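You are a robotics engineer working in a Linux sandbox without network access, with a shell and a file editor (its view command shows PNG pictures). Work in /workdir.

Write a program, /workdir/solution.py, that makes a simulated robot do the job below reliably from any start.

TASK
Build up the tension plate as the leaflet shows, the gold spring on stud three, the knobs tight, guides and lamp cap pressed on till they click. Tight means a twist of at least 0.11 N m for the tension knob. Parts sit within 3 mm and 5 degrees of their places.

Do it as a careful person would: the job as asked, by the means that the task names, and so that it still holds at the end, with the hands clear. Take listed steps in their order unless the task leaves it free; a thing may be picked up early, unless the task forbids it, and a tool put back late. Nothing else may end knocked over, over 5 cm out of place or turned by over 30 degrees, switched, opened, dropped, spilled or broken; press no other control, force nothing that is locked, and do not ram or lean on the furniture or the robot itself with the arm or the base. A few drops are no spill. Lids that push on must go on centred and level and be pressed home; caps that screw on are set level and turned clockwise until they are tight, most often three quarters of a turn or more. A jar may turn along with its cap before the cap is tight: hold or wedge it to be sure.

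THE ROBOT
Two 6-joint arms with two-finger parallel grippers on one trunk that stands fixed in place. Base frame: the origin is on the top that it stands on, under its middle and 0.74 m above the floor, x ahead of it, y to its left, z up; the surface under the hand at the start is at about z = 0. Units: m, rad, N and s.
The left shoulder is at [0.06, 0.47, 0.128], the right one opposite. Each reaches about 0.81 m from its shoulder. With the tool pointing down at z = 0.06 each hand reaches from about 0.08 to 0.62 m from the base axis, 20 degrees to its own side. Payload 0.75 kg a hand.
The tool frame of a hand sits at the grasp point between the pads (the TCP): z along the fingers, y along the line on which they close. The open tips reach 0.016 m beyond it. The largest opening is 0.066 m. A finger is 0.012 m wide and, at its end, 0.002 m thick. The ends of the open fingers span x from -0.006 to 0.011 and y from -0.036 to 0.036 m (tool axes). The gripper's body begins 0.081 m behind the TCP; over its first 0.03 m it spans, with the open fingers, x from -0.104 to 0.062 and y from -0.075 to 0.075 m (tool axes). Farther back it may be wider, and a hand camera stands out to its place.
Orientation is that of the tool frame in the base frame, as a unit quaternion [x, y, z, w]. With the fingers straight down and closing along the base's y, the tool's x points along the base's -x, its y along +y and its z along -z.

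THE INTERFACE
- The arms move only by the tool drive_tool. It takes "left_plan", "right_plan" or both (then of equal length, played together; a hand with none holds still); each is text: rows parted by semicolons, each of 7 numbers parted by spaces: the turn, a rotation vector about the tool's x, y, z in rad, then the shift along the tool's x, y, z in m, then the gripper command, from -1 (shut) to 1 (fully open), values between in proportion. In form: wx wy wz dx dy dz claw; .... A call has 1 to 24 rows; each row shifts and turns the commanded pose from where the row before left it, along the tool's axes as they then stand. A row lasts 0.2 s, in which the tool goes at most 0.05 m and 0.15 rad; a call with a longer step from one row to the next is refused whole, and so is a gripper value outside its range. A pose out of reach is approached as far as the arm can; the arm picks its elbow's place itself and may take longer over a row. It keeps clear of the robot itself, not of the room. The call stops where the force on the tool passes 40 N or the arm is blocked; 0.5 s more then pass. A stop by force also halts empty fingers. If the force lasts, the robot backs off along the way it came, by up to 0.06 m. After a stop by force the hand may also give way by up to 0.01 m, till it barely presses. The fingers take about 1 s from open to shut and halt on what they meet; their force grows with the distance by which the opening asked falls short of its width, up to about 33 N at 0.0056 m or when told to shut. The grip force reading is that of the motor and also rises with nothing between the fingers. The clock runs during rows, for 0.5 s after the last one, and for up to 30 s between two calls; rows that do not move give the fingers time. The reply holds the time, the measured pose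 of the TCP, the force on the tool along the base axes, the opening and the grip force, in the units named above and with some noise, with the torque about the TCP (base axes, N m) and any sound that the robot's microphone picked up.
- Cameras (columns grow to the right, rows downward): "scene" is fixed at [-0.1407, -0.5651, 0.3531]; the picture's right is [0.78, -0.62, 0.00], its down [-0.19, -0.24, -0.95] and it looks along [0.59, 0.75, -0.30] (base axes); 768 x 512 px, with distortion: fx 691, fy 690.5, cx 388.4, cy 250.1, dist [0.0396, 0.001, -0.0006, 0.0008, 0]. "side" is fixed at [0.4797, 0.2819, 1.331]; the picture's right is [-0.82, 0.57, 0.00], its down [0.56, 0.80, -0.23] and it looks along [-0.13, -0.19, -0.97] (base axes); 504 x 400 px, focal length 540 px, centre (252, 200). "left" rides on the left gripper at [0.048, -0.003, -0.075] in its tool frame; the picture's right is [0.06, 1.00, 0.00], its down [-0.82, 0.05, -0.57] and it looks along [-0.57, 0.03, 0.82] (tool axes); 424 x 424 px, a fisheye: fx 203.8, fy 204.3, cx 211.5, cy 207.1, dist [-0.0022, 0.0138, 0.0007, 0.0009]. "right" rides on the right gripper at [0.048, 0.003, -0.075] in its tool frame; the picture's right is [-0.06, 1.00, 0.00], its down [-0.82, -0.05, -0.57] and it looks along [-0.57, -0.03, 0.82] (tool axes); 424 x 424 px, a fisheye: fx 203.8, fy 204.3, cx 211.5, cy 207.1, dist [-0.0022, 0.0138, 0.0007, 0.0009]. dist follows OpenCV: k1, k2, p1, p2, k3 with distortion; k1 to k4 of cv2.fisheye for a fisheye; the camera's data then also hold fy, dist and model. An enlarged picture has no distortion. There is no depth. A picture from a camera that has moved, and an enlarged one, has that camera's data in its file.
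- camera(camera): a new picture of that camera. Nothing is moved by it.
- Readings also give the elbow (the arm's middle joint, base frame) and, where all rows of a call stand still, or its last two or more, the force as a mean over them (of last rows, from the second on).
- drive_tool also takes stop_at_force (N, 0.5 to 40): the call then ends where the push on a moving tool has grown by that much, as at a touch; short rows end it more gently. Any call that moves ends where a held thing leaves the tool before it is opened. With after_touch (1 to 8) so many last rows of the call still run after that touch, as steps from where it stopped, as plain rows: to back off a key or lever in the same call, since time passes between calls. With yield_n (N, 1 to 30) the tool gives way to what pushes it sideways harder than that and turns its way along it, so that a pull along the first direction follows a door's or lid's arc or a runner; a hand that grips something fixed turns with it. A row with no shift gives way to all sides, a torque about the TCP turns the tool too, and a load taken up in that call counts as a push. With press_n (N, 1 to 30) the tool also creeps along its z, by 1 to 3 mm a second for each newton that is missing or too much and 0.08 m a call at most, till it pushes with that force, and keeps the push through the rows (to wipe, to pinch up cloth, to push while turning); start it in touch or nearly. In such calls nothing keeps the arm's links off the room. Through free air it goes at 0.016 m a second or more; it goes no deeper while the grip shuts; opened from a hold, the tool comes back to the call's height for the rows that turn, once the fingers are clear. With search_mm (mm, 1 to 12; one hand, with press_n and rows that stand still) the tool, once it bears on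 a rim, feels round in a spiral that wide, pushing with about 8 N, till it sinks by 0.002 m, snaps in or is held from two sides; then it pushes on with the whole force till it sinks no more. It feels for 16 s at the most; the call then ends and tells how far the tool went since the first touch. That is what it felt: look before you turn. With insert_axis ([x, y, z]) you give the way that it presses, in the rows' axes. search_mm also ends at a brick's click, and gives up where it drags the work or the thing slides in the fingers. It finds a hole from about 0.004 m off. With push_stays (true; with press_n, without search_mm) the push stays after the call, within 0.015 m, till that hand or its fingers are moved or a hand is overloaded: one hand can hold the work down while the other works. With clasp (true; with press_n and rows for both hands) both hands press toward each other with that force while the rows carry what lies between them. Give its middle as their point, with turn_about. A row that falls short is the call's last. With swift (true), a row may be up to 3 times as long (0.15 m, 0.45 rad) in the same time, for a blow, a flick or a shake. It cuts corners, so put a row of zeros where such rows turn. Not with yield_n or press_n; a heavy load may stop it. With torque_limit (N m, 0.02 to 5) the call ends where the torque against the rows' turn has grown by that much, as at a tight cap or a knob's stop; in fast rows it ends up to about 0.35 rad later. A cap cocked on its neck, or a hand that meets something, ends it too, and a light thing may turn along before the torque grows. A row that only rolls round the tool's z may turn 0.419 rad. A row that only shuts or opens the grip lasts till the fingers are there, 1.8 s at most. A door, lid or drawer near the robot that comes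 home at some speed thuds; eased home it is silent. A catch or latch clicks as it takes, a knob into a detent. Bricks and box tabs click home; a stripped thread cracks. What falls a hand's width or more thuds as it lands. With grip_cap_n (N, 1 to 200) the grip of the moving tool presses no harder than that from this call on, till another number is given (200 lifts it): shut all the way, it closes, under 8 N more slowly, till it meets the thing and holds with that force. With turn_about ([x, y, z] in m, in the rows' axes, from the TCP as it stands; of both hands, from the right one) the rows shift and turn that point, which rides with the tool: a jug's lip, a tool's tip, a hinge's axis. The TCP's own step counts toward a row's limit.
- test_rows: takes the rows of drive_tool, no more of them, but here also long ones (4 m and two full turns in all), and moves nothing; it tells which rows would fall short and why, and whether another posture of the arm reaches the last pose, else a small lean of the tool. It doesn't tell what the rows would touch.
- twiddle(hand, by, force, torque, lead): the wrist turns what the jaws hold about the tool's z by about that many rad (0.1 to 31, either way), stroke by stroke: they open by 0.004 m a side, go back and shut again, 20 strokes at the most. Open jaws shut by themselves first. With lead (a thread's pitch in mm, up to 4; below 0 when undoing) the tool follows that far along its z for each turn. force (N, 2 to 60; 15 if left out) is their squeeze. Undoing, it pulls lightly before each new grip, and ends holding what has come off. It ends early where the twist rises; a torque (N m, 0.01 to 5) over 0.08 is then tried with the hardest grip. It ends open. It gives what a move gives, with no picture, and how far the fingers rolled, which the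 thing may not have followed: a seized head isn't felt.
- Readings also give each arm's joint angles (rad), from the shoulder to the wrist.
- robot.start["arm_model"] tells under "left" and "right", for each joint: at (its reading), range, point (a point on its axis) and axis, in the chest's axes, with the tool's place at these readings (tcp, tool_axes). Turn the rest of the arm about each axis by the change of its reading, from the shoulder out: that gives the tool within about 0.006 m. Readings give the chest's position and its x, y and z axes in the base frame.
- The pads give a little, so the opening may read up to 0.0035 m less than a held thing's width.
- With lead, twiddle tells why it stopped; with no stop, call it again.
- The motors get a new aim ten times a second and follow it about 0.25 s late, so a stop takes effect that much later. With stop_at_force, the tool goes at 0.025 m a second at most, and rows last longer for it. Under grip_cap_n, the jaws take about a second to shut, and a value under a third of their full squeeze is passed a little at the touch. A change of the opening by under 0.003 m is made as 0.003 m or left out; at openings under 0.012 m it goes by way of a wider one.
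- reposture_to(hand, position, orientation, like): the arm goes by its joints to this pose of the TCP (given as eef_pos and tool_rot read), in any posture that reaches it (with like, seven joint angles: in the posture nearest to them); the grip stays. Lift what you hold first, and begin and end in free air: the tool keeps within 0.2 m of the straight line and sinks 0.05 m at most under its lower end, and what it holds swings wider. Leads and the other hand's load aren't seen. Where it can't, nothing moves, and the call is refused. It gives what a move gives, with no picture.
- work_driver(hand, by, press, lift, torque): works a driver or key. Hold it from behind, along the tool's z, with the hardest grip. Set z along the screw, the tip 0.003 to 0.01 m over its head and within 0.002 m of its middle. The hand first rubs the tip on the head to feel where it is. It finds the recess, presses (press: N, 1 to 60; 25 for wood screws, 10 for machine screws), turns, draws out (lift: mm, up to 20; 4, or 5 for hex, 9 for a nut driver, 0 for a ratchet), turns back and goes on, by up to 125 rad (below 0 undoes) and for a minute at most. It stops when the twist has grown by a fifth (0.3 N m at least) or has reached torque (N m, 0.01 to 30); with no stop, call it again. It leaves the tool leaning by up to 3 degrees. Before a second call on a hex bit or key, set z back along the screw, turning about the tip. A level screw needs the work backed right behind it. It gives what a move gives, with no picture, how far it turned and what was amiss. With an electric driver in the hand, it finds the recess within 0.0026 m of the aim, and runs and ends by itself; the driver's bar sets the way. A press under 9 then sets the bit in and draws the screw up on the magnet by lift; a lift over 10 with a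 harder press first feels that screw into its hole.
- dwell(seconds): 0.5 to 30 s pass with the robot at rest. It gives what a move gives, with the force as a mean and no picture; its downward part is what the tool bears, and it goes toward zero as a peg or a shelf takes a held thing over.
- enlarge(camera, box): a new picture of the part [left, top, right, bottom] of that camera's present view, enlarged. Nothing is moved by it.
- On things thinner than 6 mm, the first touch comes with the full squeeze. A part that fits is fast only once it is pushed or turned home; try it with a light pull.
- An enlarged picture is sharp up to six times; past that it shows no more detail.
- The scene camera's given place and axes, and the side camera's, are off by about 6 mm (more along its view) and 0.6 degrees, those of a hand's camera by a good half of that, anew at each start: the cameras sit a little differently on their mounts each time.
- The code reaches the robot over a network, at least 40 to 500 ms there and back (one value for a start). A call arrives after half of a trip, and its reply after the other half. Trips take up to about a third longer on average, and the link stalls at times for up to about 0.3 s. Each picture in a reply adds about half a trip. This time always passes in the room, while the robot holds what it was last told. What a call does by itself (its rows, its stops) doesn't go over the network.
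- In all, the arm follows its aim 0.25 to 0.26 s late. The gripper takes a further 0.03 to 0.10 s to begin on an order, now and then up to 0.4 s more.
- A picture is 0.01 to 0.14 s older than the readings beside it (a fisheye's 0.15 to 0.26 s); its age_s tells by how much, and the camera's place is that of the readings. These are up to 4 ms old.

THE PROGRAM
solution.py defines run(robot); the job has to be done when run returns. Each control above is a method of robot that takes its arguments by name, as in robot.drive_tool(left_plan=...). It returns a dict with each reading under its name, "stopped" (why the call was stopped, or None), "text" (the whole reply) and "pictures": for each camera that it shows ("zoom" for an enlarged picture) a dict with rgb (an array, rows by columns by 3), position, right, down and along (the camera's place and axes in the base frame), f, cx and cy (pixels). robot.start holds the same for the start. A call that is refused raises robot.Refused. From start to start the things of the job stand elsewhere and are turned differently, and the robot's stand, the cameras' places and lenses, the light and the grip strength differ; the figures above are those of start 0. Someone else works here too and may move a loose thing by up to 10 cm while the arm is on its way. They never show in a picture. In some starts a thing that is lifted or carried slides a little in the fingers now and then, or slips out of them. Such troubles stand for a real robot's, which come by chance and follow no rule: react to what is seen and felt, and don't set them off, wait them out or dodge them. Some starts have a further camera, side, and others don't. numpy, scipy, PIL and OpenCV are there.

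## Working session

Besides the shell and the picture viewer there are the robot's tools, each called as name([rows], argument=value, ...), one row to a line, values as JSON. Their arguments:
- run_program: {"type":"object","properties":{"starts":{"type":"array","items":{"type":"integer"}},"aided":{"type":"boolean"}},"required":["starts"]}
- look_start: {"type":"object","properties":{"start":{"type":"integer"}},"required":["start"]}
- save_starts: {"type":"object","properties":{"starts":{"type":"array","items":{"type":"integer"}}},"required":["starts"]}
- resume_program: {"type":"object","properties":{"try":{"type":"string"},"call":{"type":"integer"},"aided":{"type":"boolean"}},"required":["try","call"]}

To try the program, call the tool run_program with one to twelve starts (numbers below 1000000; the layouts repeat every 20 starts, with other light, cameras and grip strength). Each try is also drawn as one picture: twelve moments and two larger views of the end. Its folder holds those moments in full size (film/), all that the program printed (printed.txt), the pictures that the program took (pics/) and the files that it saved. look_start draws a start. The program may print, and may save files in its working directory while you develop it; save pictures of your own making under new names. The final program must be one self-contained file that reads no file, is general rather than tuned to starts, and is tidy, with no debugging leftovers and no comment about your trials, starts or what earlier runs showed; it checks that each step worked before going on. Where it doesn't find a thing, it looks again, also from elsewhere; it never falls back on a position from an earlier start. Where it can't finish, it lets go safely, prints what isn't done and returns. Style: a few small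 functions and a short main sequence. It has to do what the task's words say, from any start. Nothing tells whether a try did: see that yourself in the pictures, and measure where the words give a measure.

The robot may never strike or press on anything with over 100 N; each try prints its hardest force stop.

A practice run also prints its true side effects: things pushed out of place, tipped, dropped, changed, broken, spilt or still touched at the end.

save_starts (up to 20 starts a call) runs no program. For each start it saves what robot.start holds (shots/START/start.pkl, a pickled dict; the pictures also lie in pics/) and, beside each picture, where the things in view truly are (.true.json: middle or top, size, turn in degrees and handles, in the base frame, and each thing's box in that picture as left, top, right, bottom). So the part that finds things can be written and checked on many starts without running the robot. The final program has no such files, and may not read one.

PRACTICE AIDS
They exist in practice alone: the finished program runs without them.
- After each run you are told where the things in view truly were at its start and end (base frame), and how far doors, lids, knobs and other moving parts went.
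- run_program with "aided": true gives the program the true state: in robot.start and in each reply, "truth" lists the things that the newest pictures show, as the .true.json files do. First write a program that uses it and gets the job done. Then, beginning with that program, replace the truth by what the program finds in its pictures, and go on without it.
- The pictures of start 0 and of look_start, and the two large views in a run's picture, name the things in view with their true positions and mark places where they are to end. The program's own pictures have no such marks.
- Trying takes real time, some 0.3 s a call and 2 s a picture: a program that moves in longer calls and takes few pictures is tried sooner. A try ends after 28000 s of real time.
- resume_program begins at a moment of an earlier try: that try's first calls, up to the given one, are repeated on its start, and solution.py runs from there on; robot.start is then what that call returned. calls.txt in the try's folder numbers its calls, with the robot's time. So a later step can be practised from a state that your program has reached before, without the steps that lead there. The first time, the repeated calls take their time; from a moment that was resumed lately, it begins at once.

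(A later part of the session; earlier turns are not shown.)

run_program(starts=[3,7,8,16,9,15,0,11])

```text
start 3: the program ran to its end; ended at 1493 s after 705 calls; force stops 0; side effects: none; picture: runs/029_start3/film.png
truly, at the start (base frame, m): tension plate middle [0.202, 0.036, 0.037], turned 176.0 degrees; felt washer middle [0.252, 0.293, 0.027], turned 2.0 degrees; tension disc middle [0.322, 0.295, 0.029], turned 2.0 degrees; spring seat middle [0.392, 0.297, 0.029], turned 2.0 degrees; spring middle [0.339, -0.299, 0.03], turned 2.0 degrees; felt washer middle [0.254, 0.231, 0.027], turned 2.0 degrees; tension disc middle [0.324, 0.233, 0.029], turned 2.0 degrees; spring seat middle [0.394, 0.235, 0.029], turned 2.0 degrees; spring middle [0.335, -0.175, 0.03], turned 2.0 degrees; felt washer middle [0.255, 0.169, 0.027], turned 2.0 degrees; tension disc middle [0.325, 0.171, 0.029], turned 2.0 degrees; spring seat middle [0.395, 0.173, 0.029], turned 2.0 degrees; spring middle [0.337, -0.237, 0.03], turned 2.0 degrees; tension knob middle [0.405, -0.173, 0.031], turned 2.0 degrees; thread guide middle [0.199, -0.16, 0.013], turned -103.0 degrees; tension knob middle [0.407, -0.235, 0.031], turned 2.0 degrees
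truly, at the end (base frame, m): tension plate middle [0.199, 0.037, 0.037], turned 176.0 degrees; felt washer middle [0.25, 0.296, 0.027], turned 1.0 degrees; tension disc middle [0.32, 0.297, 0.029], turned 1.0 degrees; spring seat middle [0.39, 0.299, 0.029], turned 1.0 degrees; spring middle [0.339, -0.3, 0.03], turned 2.0 degrees; felt washer middle [0.252, 0.234, 0.027], turned 1.0 degrees; tension disc middle [0.322, 0.235, 0.029], turned 1.0 degrees; spring seat middle [0.392, 0.237, 0.029], turned 1.0 degrees; spring middle [0.276, 0.014, 0.053], turned -73.0 degrees; felt washer middle [0.276, 0.013, 0.032], turned -90.0 degrees; tension disc middle [0.276, 0.013, 0.038], turned -49.0 degrees; spring seat middle [0.276, 0.013, 0.046], turned -94.0 degrees; spring middle [0.337, -0.238, 0.03], turned 2.0 degrees; tension knob middle [0.366, -0.225, 0.031], turned 2.0 degrees; thread guide middle [0.197, -0.16, 0.013], turned 177.0 degrees; tension knob middle [0.275, 0.013, 0.071], turned 64.0 degrees
silver spring on stud 1: the silver spring does not sit home
silver spring on stud 1: the silver spring does not sit home
silver spring on stud 1: the silver spring does not sit home
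silver spring on stud 1: the silver spring does not sit home
silver spring on stud 1: the silver spring does not sit home

start 7: the program ran to its end; ended at 867 s after 373 calls; force stops 0; side effects: tension felt2 is still touched; picture: runs/029_start7/film.png
truly, at the start (base frame, m): tension plate middle [0.396, 0.079, 0.039], turned 179.0 degrees; felt washer middle [0.287, 0.416, 0.027], turned -2.0 degrees; tension disc middle [0.357, 0.413, 0.029], turned -2.0 degrees; spring seat middle [0.427, 0.411, 0.029], turned -2.0 degrees; spring middle [0.335, -0.18, 0.03], turned -2.0 degrees; felt washer middle [0.285, 0.354, 0.027], turned -2.0 degrees; tension disc middle [0.355, 0.351, 0.029], turned -2.0 degrees; spring seat middle [0.425, 0.349, 0.029], turned -2.0 degrees; spring middle [0.34, -0.056, 0.03], turned -2.0 degrees; felt washer middle [0.283, 0.292, 0.027], turned -2.0 degrees; tension disc middle [0.353, 0.289, 0.029], turned -2.0 degrees; spring seat middle [0.423, 0.287, 0.029], turned -2.0 degrees; spring middle [0.338, -0.118, 0.03], turned -2.0 degrees; tension knob middle [0.41, -0.059, 0.031], turned -2.0 degrees; thread guide middle [0.496, -0.143, 0.013], turned 131.0 degrees; tension knob middle [0.408, -0.121, 0.031], turned -2.0 degrees
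truly, at the end (base frame, m): tension plate middle [0.396, 0.079, 0.039], turned 179.0 degrees; felt washer middle [0.287, 0.416, 0.027], turned -2.0 degrees; tension disc middle [0.357, 0.414, 0.029], turned -2.0 degrees; spring seat middle [0.427, 0.411, 0.029], turned -2.0 degrees; spring middle [0.335, -0.18, 0.03], turned -2.0 degrees; felt washer middle [0.285, 0.354, 0.027], turned -2.0 degrees; tension disc middle [0.354, 0.352, 0.029], turned -2.0 degrees; spring seat middle [0.424, 0.349, 0.029], turned -2.0 degrees; spring middle [0.34, -0.056, 0.03], turned -2.0 degrees; felt washer middle [0.228, 0.03, 0.097], turned -22.0 degrees; tension disc middle [0.352, 0.29, 0.029], turned -2.0 degrees; spring seat middle [0.422, 0.287, 0.029], turned -2.0 degrees; spring middle [0.338, -0.118, 0.03], turned -2.0 degrees; tension knob middle [0.41, -0.059, 0.031], turned -2.0 degrees; thread guide middle [0.495, -0.142, 0.013], turned 136.0 degrees; tension knob middle [0.408, -0.121, 0.031], turned -2.0 degrees
felt washer on stud 1: the felt washer can not be brought to its place
felt washer on stud 1: the felt washer can not be brought to its place
felt washer on stud 1: the felt washer can not be brought to its place
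felt washer on stud 1: the felt washer can not be brought to its place
felt washer on stud 1: the felt washer can not be brought to its place
felt washer on stud 1: the felt washer can not be brought to its place
felt washer on stud 1: the felt washer can not be brought to its place
FAILED felt washer on stud 1

start 8: the program ran to its end; ended at 1381 s after 622 calls; force stops 0; side effects: none; picture: runs/029_start8/film.png
truly, at the start (base frame, m): tension plate middle [0.378, 0.013, 0.039], turned 72.0 degrees; felt washer middle [0.279, 0.316, 0.027], turned 0.0 degrees; tension disc middle [0.349, 0.316, 0.029], turned 0.0 degrees; spring seat middle [0.419, 0.317, 0.029], turned 0.0 degrees; spring middle [0.351, -0.278, 0.03], turned 0.0 degrees; felt washer middle [0.279, 0.254, 0.027], turned 0.0 degrees; tension disc middle [0.349, 0.254, 0.029], turned 0.0 degrees; spring seat middle [0.419, 0.255, 0.029], turned 0.0 degrees; spring middle [0.351, -0.154, 0.03], turned 0.0 degrees; felt washer middle [0.279, 0.192, 0.027], turned 0.0 degrees; tension disc middle [0.349, 0.192, 0.029], turned 0.0 degrees; spring seat middle [0.419, 0.193, 0.029], turned 0.0 degrees; spring middle [0.351, -0.216, 0.03], turned 0.0 degrees; tension knob middle [0.421, -0.153, 0.031], turned 0.0 degrees; thread guide middle [0.239, -0.342, 0.006], turned -78.0 degrees; tension knob middle [0.421, -0.215, 0.031], turned 0.0 degrees
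truly, at the end (base frame, m): tension plate middle [0.378, 0.012, 0.039], turned 72.0 degrees; felt washer middle [0.276, 0.321, 0.027], turned -1.0 degrees; tension disc middle [0.346, 0.32, 0.029], turned -1.0 degrees; spring seat middle [0.416, 0.319, 0.029], turned -1.0 degrees; spring middle [0.351, -0.279, 0.03], turned 1.0 degrees; felt washer middle [0.276, 0.259, 0.027], turned -1.0 degrees; tension disc middle [0.346, 0.258, 0.029], turned -1.0 degrees; spring seat middle [0.416, 0.257, 0.029], turned -1.0 degrees; spring middle [0.338, -0.058, 0.053], turned -17.0 degrees; felt washer middle [0.337, -0.057, 0.032], turned -93.0 degrees; tension disc middle [0.337, -0.057, 0.038], turned -32.0 degrees; spring seat middle [0.337, -0.057, 0.046], turned -33.0 degrees; spring middle [0.351, -0.217, 0.03], turned 1.0 degrees; tension knob middle [0.337, -0.057, 0.071], turned 173.0 degrees; thread guide middle [0.239, -0.342, 0.006], turned -78.0 degrees; tension knob middle [0.421, -0.216, 0.031], turned 1.0 degrees

start 16: the program ran to its end; ended at 1316 s after 664 calls; force stops 0; side effects: none; picture: runs/029_start16/film.png
truly, at the start (base frame, m): tension plate middle [0.18, 0.161, 0.037], turned 4.0 degrees; felt washer middle [0.264, 0.486, 0.027], turned 2.0 degrees; tension disc middle [0.334, 0.488, 0.029], turned 2.0 degrees; spring seat middle [0.404, 0.49, 0.029], turned 2.0 degrees; spring middle [0.35, -0.106, 0.03], turned 2.0 degrees; felt washer middle [0.266, 0.424, 0.027], turned 2.0 degrees; tension disc middle [0.336, 0.426, 0.029], turned 2.0 degrees; spring seat middle [0.406, 0.428, 0.029], turned 2.0 degrees; spring middle [0.347, 0.018, 0.03], turned 2.0 degrees; felt washer middle [0.267, 0.362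, 0.027], turned 2.0 degrees; tension disc middle [0.337, 0.364, 0.029], turned 2.0 degrees; spring seat middle [0.407, 0.366, 0.029], turned 2.0 degrees; spring middle [0.349, -0.044, 0.03], turned 2.0 degrees; tension knob middle [0.417, 0.02, 0.031], turned 2.0 degrees; thread guide middle [0.497, 0.089, 0.013], turned 59.0 degrees; tension knob middle [0.419, -0.042, 0.031], turned 2.0 degrees
truly, at the end (base frame, m): tension plate middle [0.178, 0.162, 0.037], turned 2.0 degrees; felt washer middle [0.26, 0.49, 0.027], turned 0.0 degrees; tension disc middle [0.33, 0.491, 0.029], turned 0.0 degrees; spring seat middle [0.4, 0.491, 0.029], turned 0.0 degrees; spring middle [0.35, -0.104, 0.03], turned 2.0 degrees; felt washer middle [0.26, 0.428, 0.027], turned 0.0 degrees; tension disc middle [0.33, 0.429, 0.029], turned 0.0 degrees; spring seat middle [0.4, 0.429, 0.029], turned 0.0 degrees; spring middle [0.097, 0.177, 0.048], turned 122.0 degrees; felt washer middle [0.1, 0.177, 0.027], turned 95.0 degrees; tension disc middle [0.099, 0.176, 0.033], turned 93.0 degrees; spring seat middle [0.099, 0.176, 0.041], turned 92.0 degrees; spring middle [0.348, -0.042, 0.03], turned 2.0 degrees; tension knob middle [0.098, 0.177, 0.066], turned -118.0 degrees; thread guide middle [0.496, 0.09, 0.013], turned 120.0 degrees; tension knob middle [0.418, -0.04, 0.031], turned 2.0 degrees
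silver spring on stud 1: the silver spring does not sit home
silver spring on stud 1: the silver spring does not sit home
silver spring on stud 1: the silver spring does not sit home
silver spring on stud 1: the silver spring does not sit home
silver spring on stud 1: the silver spring does not sit home

start 9: the program ran to its end; ended at 1293 s after 654 calls; force stops 0; side effects: none; picture: runs/029_start9/film.png
truly, at the start (base frame, m): tension plate middle [0.305, 0.107, 0.039], turned -21.0 degrees; felt washer middle [0.27, 0.414, 0.027], turned 0.0 degrees; tension disc middle [0.34, 0.414, 0.029], turned 0.0 degrees; spring seat middle [0.41, 0.415, 0.029], turned 0.0 degrees; spring middle [0.345, -0.18, 0.03], turned 0.0 degrees; felt washer middle [0.271, 0.352, 0.027], turned 0.0 degrees; tension disc middle [0.341, 0.352, 0.029], turned 0.0 degrees; spring seat middle [0.411, 0.353, 0.029], turned 0.0 degrees; spring middle [0.344, -0.056, 0.03], turned 0.0 degrees; felt washer middle [0.271, 0.29, 0.027], turned 0.0 degrees; tension disc middle [0.341, 0.29, 0.029], turned 0.0 degrees; spring seat middle [0.411, 0.291, 0.029], turned 0.0 degrees; spring middle [0.345, -0.118, 0.03], turned 0.0 degrees; tension knob middle [0.414, -0.055, 0.031], turned 0.0 degrees; thread guide middle [0.493, -0.191, 0.012], turned 151.0 degrees; tension knob middle [0.415, -0.117, 0.031], turned 0.0 degrees
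truly, at the end (base frame, m): tension plate middle [0.304, 0.108, 0.039], turned -21.0 degrees; felt washer middle [0.268, 0.417, 0.027], turned -1.0 degrees; tension disc middle [0.338, 0.416, 0.029], turned -1.0 degrees; spring seat middle [0.408, 0.415, 0.029], turned -1.0 degrees; spring middle [0.345, -0.18, 0.03], turned 1.0 degrees; felt washer middle [0.268, 0.355, 0.027], turned -1.0 degrees; tension disc middle [0.338, 0.354, 0.029], turned 0.0 degrees; spring seat middle [0.408, 0.353, 0.029], turned -1.0 degrees; spring middle [0.238, 0.154, 0.053], turned 107.0 degrees; felt washer middle [0.239, 0.153, 0.032], turned -111.0 degrees; tension disc middle [0.238, 0.154, 0.038], turned 69.0 degrees; spring seat middle [0.238, 0.154, 0.046], turned 69.0 degrees; spring middle [0.344, -0.118, 0.03], turned 1.0 degrees; tension knob middle [0.238, 0.153, 0.071], turned -57.0 degrees; thread guide middle [0.493, -0.191, 0.012], turned 151.0 degrees; tension knob middle [0.414, -0.117, 0.031], turned 1.0 degrees
silver spring on stud 1: the silver spring does not sit home
silver spring on stud 1: the silver spring does not sit home
silver spring on stud 1: the silver spring does not sit home

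start 15: the program ran to its end; ended at 1318 s after 637 calls; force stops 0; side effects: none; picture: runs/029_start15/film.png
truly, at the start (base frame, m): tension plate middle [0.341, 0.105, 0.039], turned -90.0 degrees; felt washer middle [0.282, 0.402, 0.027], turned 0.0 degrees; tension disc middle [0.352, 0.402, 0.029], turned 0.0 degrees; spring seat middle [0.422, 0.401, 0.029], turned 0.0 degrees; spring middle [0.349, -0.192, 0.03], turned 0.0 degrees; felt washer middle [0.282, 0.34, 0.027], turned 0.0 degrees; tension disc middle [0.352, 0.34, 0.029], turned 0.0 degrees; spring seat middle [0.422, 0.339, 0.029], turned 0.0 degrees; spring middle [0.35, -0.068, 0.03], turned 0.0 degrees; felt washer middle [0.281, 0.278, 0.027], turned 0.0 degrees; tension disc middle [0.351, 0.278, 0.029], turned 0.0 degrees; spring seat middle [0.421, 0.277, 0.029], turned 0.0 degrees; spring middle [0.349, -0.13, 0.03], turned 0.0 degrees; tension knob middle [0.42, -0.069, 0.031], turned 0.0 degrees; thread guide middle [0.287, -0.251, 0.008], turned -10.0 degrees; tension knob middle [0.419, -0.131, 0.031], turned 0.0 degrees
truly, at the end (base frame, m): tension plate middle [0.34, 0.105, 0.039], turned -90.0 degrees; felt washer middle [0.281, 0.404, 0.027], turned -1.0 degrees; tension disc middle [0.351, 0.403, 0.029], turned -1.0 degrees; spring seat middle [0.421, 0.401, 0.029], turned -1.0 degrees; spring middle [0.349, -0.191, 0.03], turned 0.0 degrees; felt washer middle [0.28, 0.342, 0.027], turned -1.0 degrees; tension disc middle [0.35, 0.341, 0.029], turned -1.0 degrees; spring seat middle [0.42, 0.34, 0.029], turned -1.0 degrees; spring middle [0.358, 0.182, 0.053], turned -174.0 degrees; felt washer middle [0.358, 0.183, 0.032], turned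 6.0 degrees; tension disc middle [0.358, 0.183, 0.038], turned 179.0 degrees; spring seat middle [0.358, 0.183, 0.046], turned 178.0 degrees; spring middle [0.349, -0.129, 0.03], turned 0.0 degrees; tension knob middle [0.358, 0.183, 0.071], turned 105.0 degrees; thread guide middle [0.287, -0.251, 0.008], turned -12.0 degrees; tension knob middle [0.419, -0.129, 0.031], turned 0.0 degrees

start 0: the program ran to its end; ended at 857 s after 391 calls; force stops 0; side effects: none; picture: runs/029_start0/film.png
truly, at the start (base frame, m): tension plate middle [0.388, 0.13, 0.039], turned -6.0 degrees; felt washer middle [0.273, 0.394, 0.027], turned 0.0 degrees; tension disc middle [0.343, 0.395, 0.029], turned 0.0 degrees; spring seat middle [0.413, 0.395, 0.029], turned 0.0 degrees; spring middle [0.346, -0.199, 0.03], turned 0.0 degrees; felt washer middle [0.273, 0.332, 0.027], turned 0.0 degrees; tension disc middle [0.343, 0.333, 0.029], turned 0.0 degrees; spring seat middle [0.413, 0.333, 0.029], turned 0.0 degrees; spring middle [0.346, -0.075, 0.03], turned 0.0 degrees; felt washer middle [0.274, 0.27, 0.027], turned 0.0 degrees; tension disc middle [0.344, 0.271, 0.029], turned 0.0 degrees; spring seat middle [0.414, 0.271, 0.029], turned 0.0 degrees; spring middle [0.346, -0.137, 0.03], turned 0.0 degrees; tension knob middle [0.416, -0.075, 0.031], turned 0.0 degrees; thread guide middle [0.199, -0.057, 0.013], turned -2.0 degrees; tension knob middle [0.416, -0.137, 0.031], turned 0.0 degrees
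truly, at the end (base frame, m): tension plate middle [0.388, 0.13, 0.039], turned -6.0 degrees; felt washer middle [0.272, 0.395, 0.027], turned 0.0 degrees; tension disc middle [0.342, 0.395, 0.029], turned 0.0 degrees; spring seat middle [0.412, 0.395, 0.029], turned 0.0 degrees; spring middle [0.346, -0.197, 0.03], turned 1.0 degrees; felt washer middle [0.272, 0.333, 0.027], turned 0.0 degrees; tension disc middle [0.342, 0.333, 0.029], turned 0.0 degrees; spring seat middle [0.412, 0.333, 0.029], turned 0.0 degrees; spring middle [0.313, 0.155, 0.053], turned 137.0 degrees; felt washer middle [0.313, 0.156, 0.032], turned -93.0 degrees; tension disc middle [0.313, 0.156, 0.038], turned -96.0 degrees; spring seat middle [0.313, 0.157, 0.046], turned 84.0 degrees; spring middle [0.345, -0.135, 0.03], turned 1.0 degrees; tension knob middle [0.414, -0.072, 0.031], turned 1.0 degrees; thread guide middle [0.199, -0.059, 0.013], turned -92.0 degrees; tension knob middle [0.415, -0.134, 0.031], turned 1.0 degrees
silver spring on stud 1: the silver spring does not sit home
silver spring on stud 1: the silver spring does not sit home
silver spring on stud 1: the silver spring does not sit home
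silver spring on stud 1: the silver spring does not sit home
silver spring on stud 1: the silver spring does not sit home
silver spring on stud 1: the silver spring does not sit home
silver spring on stud 1: the silver spring does not sit home
FAILED silver spring on stud 1

start 11: the program ran to its end; ended at 1323 s after 610 calls; force stops 0; side effects: none; picture: runs/029_start11/film.png
truly, at the start (base frame, m): tension plate middle [0.345, 0.2, 0.039], turned -90.0 degrees; felt washer middle [0.285, 0.497, 0.027], turned 0.0 degrees; tension disc middle [0.355, 0.497, 0.029], turned 0.0 degrees; spring seat middle [0.425, 0.497, 0.029], turned 0.0 degrees; spring middle [0.355, -0.097, 0.03], turned 0.0 degrees; felt washer middle [0.285, 0.435, 0.027], turned 0.0 degrees; tension disc middle [0.355, 0.435, 0.029], turned 0.0 degrees; spring seat middle [0.425, 0.435, 0.029], turned 0.0 degrees; spring middle [0.355, 0.027, 0.03], turned 0.0 degrees; felt washer middle [0.285, 0.373, 0.027], turned 0.0 degrees; tension disc middle [0.355, 0.373, 0.029], turned 0.0 degrees; spring seat middle [0.425, 0.373, 0.029], turned 0.0 degrees; spring middle [0.355, -0.035, 0.03], turned 0.0 degrees; tension knob middle [0.425, 0.027, 0.031], turned 0.0 degrees; thread guide middle [0.498, 0.179, 0.012], turned 169.0 degrees; tension knob middle [0.425, -0.035, 0.031], turned 0.0 degrees
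truly, at the end (base frame, m): tension plate middle [0.343, 0.201, 0.039], turned -89.0 degrees; felt washer middle [0.284, 0.499, 0.027], turned -1.0 degrees; tension disc middle [0.354, 0.498, 0.029], turned -1.0 degrees; spring seat middle [0.424, 0.497, 0.029], turned -1.0 degrees; spring middle [0.354, -0.096, 0.03], turned 1.0 degrees; felt washer middle [0.283, 0.437, 0.027], turned -1.0 degrees; tension disc middle [0.353, 0.436, 0.029], turned -1.0 degrees; spring seat middle [0.423, 0.435, 0.029], turned -1.0 degrees; spring middle [0.359, 0.28, 0.053], turned -109.0 degrees; felt washer middle [0.359, 0.279, 0.032], turned -178.0 degrees; tension disc middle [0.359, 0.28, 0.038], turned 167.0 degrees; spring seat middle [0.359, 0.28, 0.046], turned 176.0 degrees; spring middle [0.354, -0.034, 0.03], turned 1.0 degrees; tension knob middle [0.359, 0.28, 0.071], turned 50.0 degrees; thread guide middle [0.305, 0.279, 0.034], turned -27.0 degrees; tension knob middle [0.424, -0.033, 0.031], turned 1.0 degrees
```

```bash
cd /workdir; for d in runs/029_*; do echo == $d; grep -E 'TROUBLE|DONE|FAILED|parts|\] plate' $d/dbg.txt | cut -c1-250; grep -A30 Traceback $d/printed.txt | tail -6; done
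```

```text
== runs/029_start0
[87 237] plate [390.2  133.32  30.91] heading -5.5 tilt [-0.11 -0.02] misfit [ 3.  2. 26.  2.  2.  5.  7.  3.  4.  7.  8.  1.  9. 18.  8.  4.]
[87 237] parts 22 [('thread guide', array([200.25, -56.02])), ('thread guide', array([170.46, -99.39])), ('thread guide', array([229.1 , -19.05])), ('lamp cap', array([ 206.38, -148.38]))] {'thread guide': 3, 'tension disc': 3, 'silver spring': 2, 'f
[135 326] DONE felt washer on stud 1 real 249 cpu 17
[184 413] DONE tension disc on stud 1 real 343 cpu 20
[231 487] DONE spring seat on stud 1 real 423 cpu 23
[282 587] TROUBLE silver spring on stud 1 the silver spring does not sit home
[299 629] TROUBLE silver spring on stud 1 the silver spring does not sit home
[316 670] TROUBLE silver spring on stud 1 the silver spring does not sit home
[333 712] TROUBLE silver spring on stud 1 the silver spring does not sit home
[350 753] TROUBLE silver spring on stud 1 the silver spring does not sit home
[367 795] TROUBLE silver spring on stud 1 the silver spring does not sit home
[384 836] TROUBLE silver spring on stud 1 the silver spring does not sit home
[384 836] FAILED silver spring on stud 1 real 661 cpu 33
== runs/029_start11
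[85 238] plate [344.18 200.42  28.59] heading -89.8 tilt [0.28 0.01] misfit [6. 6. 4. 2. 6. 3. 4. 3. 5. 3. 4. 2. 6. 4. 3. 1.]
[85 238] parts 21 [('thread guide', array([ 263.57, -155.18])), ('thread guide', array([ 302.4 , -131.38])), ('lamp cap', array([209.03, 307.48])), ('thread guide', array([492.31, 182.92]))] {'tension disc': 3, 'silver spring': 2, 'thread guide': 3, 
[134 327] DONE felt washer on stud 1 real 271 cpu 16
[182 414] DONE tension disc on stud 1 real 367 cpu 19
[231 508] DONE spring seat on stud 1 real 501 cpu 22
[281 606] DONE silver spring on stud 1 real 616 cpu 25
[403 889] DONE tension knob on stud 1 real 1100 cpu 29
[532 1175] DONE thread guide in hole 1 real 1440 cpu 39
[603 1301] DONE lamp cap real 1575 cpu 43
== runs/029_start15
[86 230] plate [351.06 105.56  31.08] heading -90.0 tilt [-0.11  0.04] misfit [ 6. 16.  3.  5.  3.  8.  9.  2. 10.  5.  4.  8.  9. 10. 12.  7.]
[86 230] parts 19 [('thread guide', array([ 297.02, -252.11])), ('thread guide', array([429.96, 128.24])), ('thread guide', array([492.16, -61.34])), ('lamp cap', array([503.6 , -99.06]))] {'silver spring': 2, 'tension disc': 3, 'thread guide': 3, 'f
[130 299] DONE felt washer on stud 1 real 223 cpu 16
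[177 373] DONE tension disc on stud 1 real 292 cpu 19
[223 445] DONE spring seat on stud 1 real 375 cpu 22
[274 540] DONE silver spring on stud 1 real 471 cpu 24
[422 864] DONE tension knob on stud 1 real 1045 cpu 30
[552 1140] DONE thread guide in hole 1 real 1383 cpu 40
[630 1298] DONE lamp cap real 1542 cpu 44
== runs/029_start16
[89 241] plate [179.09 160.16  28.3 ] heading 4.2 tilt [-1.51 -0.03] misfit [14. 15. 13.  1. 20.  1.  4. 28.  8.  4.  4.  3.  7. 13.  5. 10.]
[89 241] parts 20 [('lamp cap', array([197.8 ,  52.86])), ('thread guide', array([ 206.21, -116.82])), ('thread guide', array([462.9 , -60.73])), ('thread guide', array([492.17,  87.  ]))] {'lamp cap': 1, 'tension disc': 3, 'gold spring': 1, 'silver 
[137 319] DONE felt washer on stud 1 real 267 cpu 17
[184 391] DONE tension disc on stud 1 real 353 cpu 20
[231 462] DONE spring seat on stud 1 real 442 cpu 23
[279 536] TROUBLE silver spring on stud 1 the silver spring does not sit home
[296 576] TROUBLE silver spring on stud 1 the silver spring does not sit home
[313 617] TROUBLE silver spring on stud 1 the silver spring does not sit home
[330 657] TROUBLE silver spring on stud 1 the silver spring does not sit home
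[347 699] TROUBLE silver spring on stud 1 the silver spring does not sit home
[364 739] DONE silver spring on stud 1 real 674 cpu 32
[494 1020] DONE tension knob on stud 1 real 1164 cpu 37
[590 1194] DONE thread guide in hole 1 real 1368 cpu 40
[657 1296] DONE lamp cap real 1490 cpu 44
== runs/029_start3
[83 224] plate [204.42  37.4   28.45] heading 176.4 tilt [-1.   -0.05] misfit [ 3. 17.  6. 28.  9.  5.  3. 10. 21. 13. 11. 15.  6. 10.  8. 28.]
[83 224] parts 21 [('thread guide', array([ 197.42, -256.98])), ('thread guide', array([ 205.5 , -155.86])), ('lamp cap', array([378.84,  26.24])), ('thread guide', array([412.08, -13.13]))] {'thread guide': 3, 'felt washer': 3, 'silver spring': 3, '
[138 336] DONE felt washer on stud 1 real 319 cpu 16
[185 415] DONE tension disc on stud 1 real 401 cpu 19
[232 505] DONE spring seat on stud 1 real 506 cpu 22
[291 621] TROUBLE silver spring on stud 1 the silver spring does not sit home
[307 658] TROUBLE silver spring on stud 1 the silver spring does not sit home
[323 696] TROUBLE silver spring on stud 1 the silver spring does not sit home
[339 733] TROUBLE silver spring on stud 1 the silver spring does not sit home
[355 771] TROUBLE silver spring on stud 1 the silver spring does not sit home
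[371 808] DONE silver spring on stud 1 real 793 cpu 32
[531 1164] DONE tension knob on stud 1 real 1400 cpu 38
[627 1351] DONE thread guide in hole 1 real 1602 cpu 41
[699 1476] DONE lamp cap real 1744 cpu 44
== runs/029_start7
[106 281] plate [400.71  75.48  30.56] heading 178.3 tilt [-0.2  -0.22] misfit [27.  9. 23.  8.  7. 12.  2. 13. 28. 23. 10. 18. 43. 40.  4. 33.]
[106 281] parts 20 [('lamp cap', array([247.83, 220.36])), ('thread guide', array([437.24, 164.23])), ('thread guide', array([446.78, -34.06])), ('thread guide', array([ 493.83, -153.59]))] {'silver spring': 2, 'lamp cap': 1, 'tension disc': 3, 'gold
[129 324] TROUBLE felt washer on stud 1 the felt washer can not be brought to its place
[169 414] TROUBLE felt washer on stud 1 the felt washer can not be brought to its place
[209 503] TROUBLE felt washer on stud 1 the felt washer can not be brought to its place
[249 592] TROUBLE felt washer on stud 1 the felt washer can not be brought to its place
[289 680] TROUBLE felt washer on stud 1 the felt washer can not be brought to its place
[329 770] TROUBLE felt washer on stud 1 the felt washer can not be brought to its place
[369 858] TROUBLE felt washer on stud 1 the felt washer can not be brought to its place
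[369 858] FAILED felt washer on stud 1 real 915 cpu 32
== runs/029_start8
[83 229] plate [382.11  12.69  29.99] heading 72.6 tilt [-0.   -0.01] misfit [17.  3. 21.  6. 34. 16.  4.  3.  8.  9.  4.  3.  7.  8.  6.  3.]
[83 229] parts 20 [('thread guide', array([235.93,  94.43])), ('thread guide', array([ 241.13, -339.54])), ('lamp cap', array([155.69, 150.57])), ('thread guide', array([ 504.46, -335.07]))] {'tension disc': 3, 'silver spring': 2, 'thread guide': 3, 
[135 341] DONE felt washer on stud 1 real 289 cpu 16
[181 431] DONE tension disc on stud 1 real 378 cpu 19
[232 529] DONE spring seat on stud 1 real 489 cpu 21
[282 620] DONE silver spring on stud 1 real 589 cpu 24
[413 924] DONE tension knob on stud 1 real 1143 cpu 28
[513 1141] DONE thread guide in hole 1 real 1415 cpu 32
[615 1360] DONE lamp cap real 1611 cpu 36
== runs/029_start9
[87 223] plate [308.72 105.89  29.45] heading -20.9 tilt [ 0.22 -0.04] misfit [ 3. 13.  4.  6.  7. 13.  7. 11. 12.  5. 12.  4.  9.  1. 10.  5.]
[87 223] parts 22 [('thread guide', array([ 328.01, -260.46])), ('lamp cap', array([151.47, -70.57])), ('thread guide', array([ 425.5 , -230.79])), ('thread guide', array([ 491.14, -193.91]))] {'thread guide': 3, 'silver spring': 3, 'tension disc': 3
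[133 312] DONE felt washer on stud 1 real 268 cpu 16
[180 381] DONE tension disc on stud 1 real 352 cpu 19
[226 447] DONE spring seat on stud 1 real 424 cpu 22
[278 538] TROUBLE silver spring on stud 1 the silver spring does not sit home
[295 578] TROUBLE silver spring on stud 1 the silver spring does not sit home
[312 617] TROUBLE silver spring on stud 1 the silver spring does not sit home
[329 656] DONE silver spring on stud 1 real 587 cpu 29
[461 928] DONE tension knob on stud 1 real 1027 cpu 34
[557 1105] DONE thread guide in hole 1 real 1274 cpu 38
[647 1273] DONE lamp cap real 1443 cpu 42
```

```bash
cd /workdir; for s in 0 3 7 8 9 11 15 16; do echo == $s; grep -E 'inspect' runs/029_start$s/dbg.txt | sed -e 's/inspect//' | cut -c1-110 | awk '{k=$3 $4; n[k]++; if(n[k]<4) print}' | sed -E 's/^\[[0-9]+ [0-9]+\] +//; s/ +/ /g' | cut -d' ' -f2- | tr '\n' '|'; echo; done
```

```text
== 0
washer left [ 0.19 0.23 2.05 0.13 0.37 -0. ] 0.04|washer left [-0.79 -0.33 0.16 -0.15 -0.05 -0. ] 0.76|disc left [ 1.57 2.52 -3.85 0.64 0.02 -0. ] 0.12|disc left [-0.25 -0.31 -0.1 -0.15 -0.29 -0. ] 0.7|seat left [ 1.74 1.89 -3.68 0.39 0.31 0. ] 0.35|seat left [-0.2 -0.1 1.52 -0.6 -0.8 -0. ] 0.65|spring left [ 1.39 2.14 8.99 0.16 0.97 -0. ] 0.3|spring left [ 0.21 -1.93 4.88 -0.11 -1.12 0. ] 0.35|spring left [-0.06 -1.86 4.3 0.44 -1.31 0. ] 0.26|
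== 3
washer left [0.15 0.52 1.28 0.01 0. 0. ] 0.02|washer left [ 0.85 -0.52 -0.42 0.24 -0.2 -0. ] 0.69|disc left [ 1.92 2.42 -8.93 0.28 0.18 -0. ] 0.07|disc left [ 1.28 -0.43 -0.61 0.45 0.13 -0. ] 0.76|seat left [ 0.1 -3.3 4.21 0.48 -0.16 -0. ] 0.1|seat left [ 0.11 0.22 1.5 0.85 -0.02 -0. ] 0.6|spring left [ 2.19 2.24 0.95 -0.04 0.51 0. ] 0.23|spring left [-0.56 -0.97 3.55 0.01 0.84 -0. ] 0.36|spring left [-0.72 -1.02 3.13 -0.13 0.89 -0. ] 0.42|knob left [-1.51 0.94 -8.53 0.08 -0.31 -0. ] 0.12|knob left [ 0.82 -0.03 -0.37 0.52 0.41 -0. ] 0.55|knob left [ 0.91 0.01 -6.53 0.29 0.24 -0. ] 0.48|guide left [2.14 1.84 8.16 0.11 0.07 0. ] 0.05|guide left [0.64 0.31 4.02 0.09 1.05 0. ] 0.71|guide left [ 0.5 0.53 -0.29 1.76 2.35 -0. ] 0.52|cap left [ 1.97 -0.52 -9.74 0.1 -0.22 -0. ] 0.07|cap left [-1.58 1.58 0.33 0.2 0.29 -0. ] 0.76|cap left [-1.4 1.14 -1.09 0.12 0.29 -0. ] 0.76|
== 7
washer left [-0.22 1.24 4.58 0. 0. 0. ] 0.01|washer left [ 0.06 0.92 1.87 0. -0. -0. ] 0.01|washer left [ 0.07 0.93 4.1 -0. 0. 0. ] 0.01|
== 8
washer right [-0.35 0.23 -3.06 0. -0. -0. ] 0.02|washer right [ 0.13 -0.47 -0.42 -0.13 -0.01 -0. ] 0.73|disc right [ 1.18 2.77 -6.9 0.3 0.07 -0. ] 0.09|disc right [-0.57 -0.83 -0.48 -0.11 0.17 -0. ] 0.82|seat right [ 0.24 1.84 -1.36 0.34 -0.14 0. ] 0.15|seat right [ 0.03 -0.79 0.9 0.08 0.28 -0. ] 0.68|spring right [ 0.49 2.37 7.99 -0.21 0.74 0. ] 0.21|spring right [-0.04 -1.46 -0.91 -0.16 1.41 0. ] 0.41|knob right [ 2.25 -0.51 -7.05 -0.45 -0.39 -0. ] 0.13|knob right [-0.39 -0.54 0.28 -0.07 -0.16 0. ] 0.65|knob right [-0.46 -0.55 -5.65 -0.12 -0.08 0. ] 0.65|guide right [ 1.42 2.74 2.95 -0.23 -0.17 -0. ] 0.07|guide right [-0.08 -0.64 5.37 0.71 0.61 0. ] 0.62|guide right [-0.56 -0.58 0.66 0.61 -1.72 -0. ] 0.56|cap left [ 1.09 -1.07 -9.88 0.09 0.02 0. ] 0.08|cap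 left [-1.25 0.32 2.77 -0.22 -0.1 0. ] 0.83|cap left [-1.52 0.16 1.46 -0.26 0.03 -0. ] 0.8|
== 9
washer left [-0.6 -0.76 1.11 -0.02 0. 0. ] 0.03|washer left [-1.13 0.2 -0.62 -0.01 -0.01 -0. ] 0.8|disc left [-1.71 -3.05 -6.53 0.2 0.21 0. ] 0.1|disc left [-1.02 -0.33 -0.01 -0.03 0.03 -0. ] 0.78|seat left [ 0.26 2.39 -3.08 1.05 -0.46 0. ] 0.19|seat left [-0.9 -0.31 -0.07 0.12 0.18 0. ] 0.69|spring left [-1.41 -3.42 5.26 -0.13 -0.03 0. ] 0.28|spring left [-1.11 1.06 4.15 0.37 0.77 0. ] 0.29|spring left [-0.42 0.34 5.92 -1.8 -1.67 -0. ] 0.36|knob left [ 2.33 -0.58 -6.4 -0.72 -0.92 0. ] 0.17|knob left [-0.61 -0.57 0.54 0.07 -0.01 -0. ] 0.75|knob left [-0.61 -0.57 -5.29 0.18 -0. -0. ] 0.74|guide left [ 1.68 2.37 -1.64 -0.12 0.23 0. ] 0.07|guide left [-0.59 -0.43 4.09 1.75 -0.9 0.01] 0.79|guide left [-0.64 -0.36 -0.51 -0.66 -1.21 0. ] 0.78|cap left [ 0.47 2.46 -7.11 -0.05 -0.3 0. ] 0.08|cap left [-0.7 -0.25 2.47 0.02 -0.22 0. ] 0.82|cap left [-0.48 -0.46 1. 0.13 -0.12 0. ] 0.84|
== 11
washer left [-0.48 0.34 -3.3 0. 0.01 -0. ] 0.03|washer left [ 0.87 -0.22 -0.39 0.14 -0.21 -0. ] 0.76|disc left [-2.14 1.32 -7.38 -0.21 0.09 -0. ] 0.1|disc left [ 0.55 -0.95 -0.82 -0.13 -0.1 -0. ] 0.78|seat left [-0.53 -0.71 2.4 -0.54 -0.58 0. ] 0.15|seat left [ 0.26 -0.39 0.19 0.03 0.06 0. ] 0.65|spring left [ 2.03 -2.68 10.06 0.22 -0.43 0. ] 0.21|spring left [ 0.51 -0.38 2.7 0.16 -0.11 -0. ] 0.45|knob left [ 0.84 2.55 -5.25 0.39 -0.14 0. ] 0.17|knob left [ 0.55 -0.79 0.01 -0.01 -0.07 0. ] 0.65|knob left [ 0.44 -0.85 -5.75 -0.03 0.09 -0. ] 0.69|guide left [1.1 0.98 8.46 0.06 0.1 0. ] 0.02|guide left [ 0.45 -0.49 4.09 0.68 -0.32 0. ] 0.81|guide left [ 0.63 -0.59 -0.42 0.24 -2.94 -0.01] 0.71|cap left [ 1.07 0.38 -9.5 -0.14 0.16 -0. ] 0.06|cap left [-0.68 -0.41 1.9 0.13 0.02 0. ] 0.8|cap left [-0.83 -0.5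 0.74 0.02 -0.03 -0. ] 0.78|
== 15
washer left [ 1.3 1.26 2.09 0.01 -0.01 -0. ] 0.03|washer left [ 0.36 -0.57 -0.29 -0.15 -0.29 -0. ] 0.75|disc left [-2.13 1.54 -8.14 -0.06 0.39 0. ] 0.09|disc left [ 0.31 -1.03 -0.48 -0.06 -0.18 -0. ] 0.8|seat left [-0.22 -1.76 5.37 -0.23 0.02 -0. ] 0.11|seat left [ 0.48 -0.76 0.94 -0.16 -0.33 -0. ] 0.64|spring left [ 2.26 -2.59 10.37 -0.7 0.76 -0. ] 0.19|spring left [ 0.88 0.85 -2.49 -0.42 0.55 0. ] 0.41|knob left [ 0.68 2.57 -6.07 0.2 0.78 -0. ] 0.13|knob left [ 0.38 -0.77 0.13 -0.17 -0.05 0. ] 0.68|knob left [ 0.47 -0.57 -5.84 -0.15 -0. 0. ] 0.71|guide left [ 2.14 -2.3 7.37 0.06 0.01 0. ] 0.06|guide left [ 0.47 -0.43 4.7 0.56 -2.43 -0. ] 0.82|guide left [ 0.86 -0.08 0.29 0.87 -0.4 -0. ] 0.62|cap left [ 2.96 -0.17 4.69 -0.13 0.5 -0. ] 0.07|cap left [-1.09 -0.07 2.63 0.03 -0.03 -0. ] 0.82|cap left [-0.9 -0.36 1.23 0.07 -0.17 -0. ] 0.8|
== 16
washer left [-0.67 0.24 -0.1 0. -0.01 -0. ] 0.05|washer left [-0.66 0.33 -0.49 0.12 0.02 0. ] 0.76|disc left [ 2.31 1.98 -6.02 0.22 0.35 0. ] 0.11|disc left [-0.91 0.76 -0.7 -0.26 -0.22 0. ] 0.8|seat left [-0.07 0.86 0.5 0.99 0.59 0. ] 0.21|seat left [-0.52 -0.46 0.5 0.31 0.16 -0. ] 0.72|spring left [ 2.73 0.47 4.45 -0.54 0.09 -0. ] 0.24|spring left [-1.62 0.08 5.64 -0.96 -0.59 0. ] 0.35|spring left [-1.85 -0.16 4.56 -1.2 -0.68 -0. ] 0.4|knob left [-0.22 3.26 -3.34 1.24 0.01 0. ] 0.19|knob left [-0.94 0.38 -0.06 0.1 -0.1 0. ] 0.7|knob left [-1.95 0.38 -7.9 0.23 -0.99 0. ] 0.68|guide left [ 2.23 -1.1 6.62 0.17 1.05 0. ] 0.06|guide left [ 0.42 -0.61 0.57 -1.47 0.09 -0. ] 0.6|guide left [ 0.28 0.64 -3.04 0.43 -1.64 0. ] 0.32|cap left [ 1.57 0.72 -7.28 -0.2 -0.03 -0. ] 0.09|cap left [-1.39 -0.18 3.14 -0.05 -1.21 0. ] 0.77|cap left [-1.45 -0.15 1.91 0.1 -1.03 0. ] 0.75|
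```

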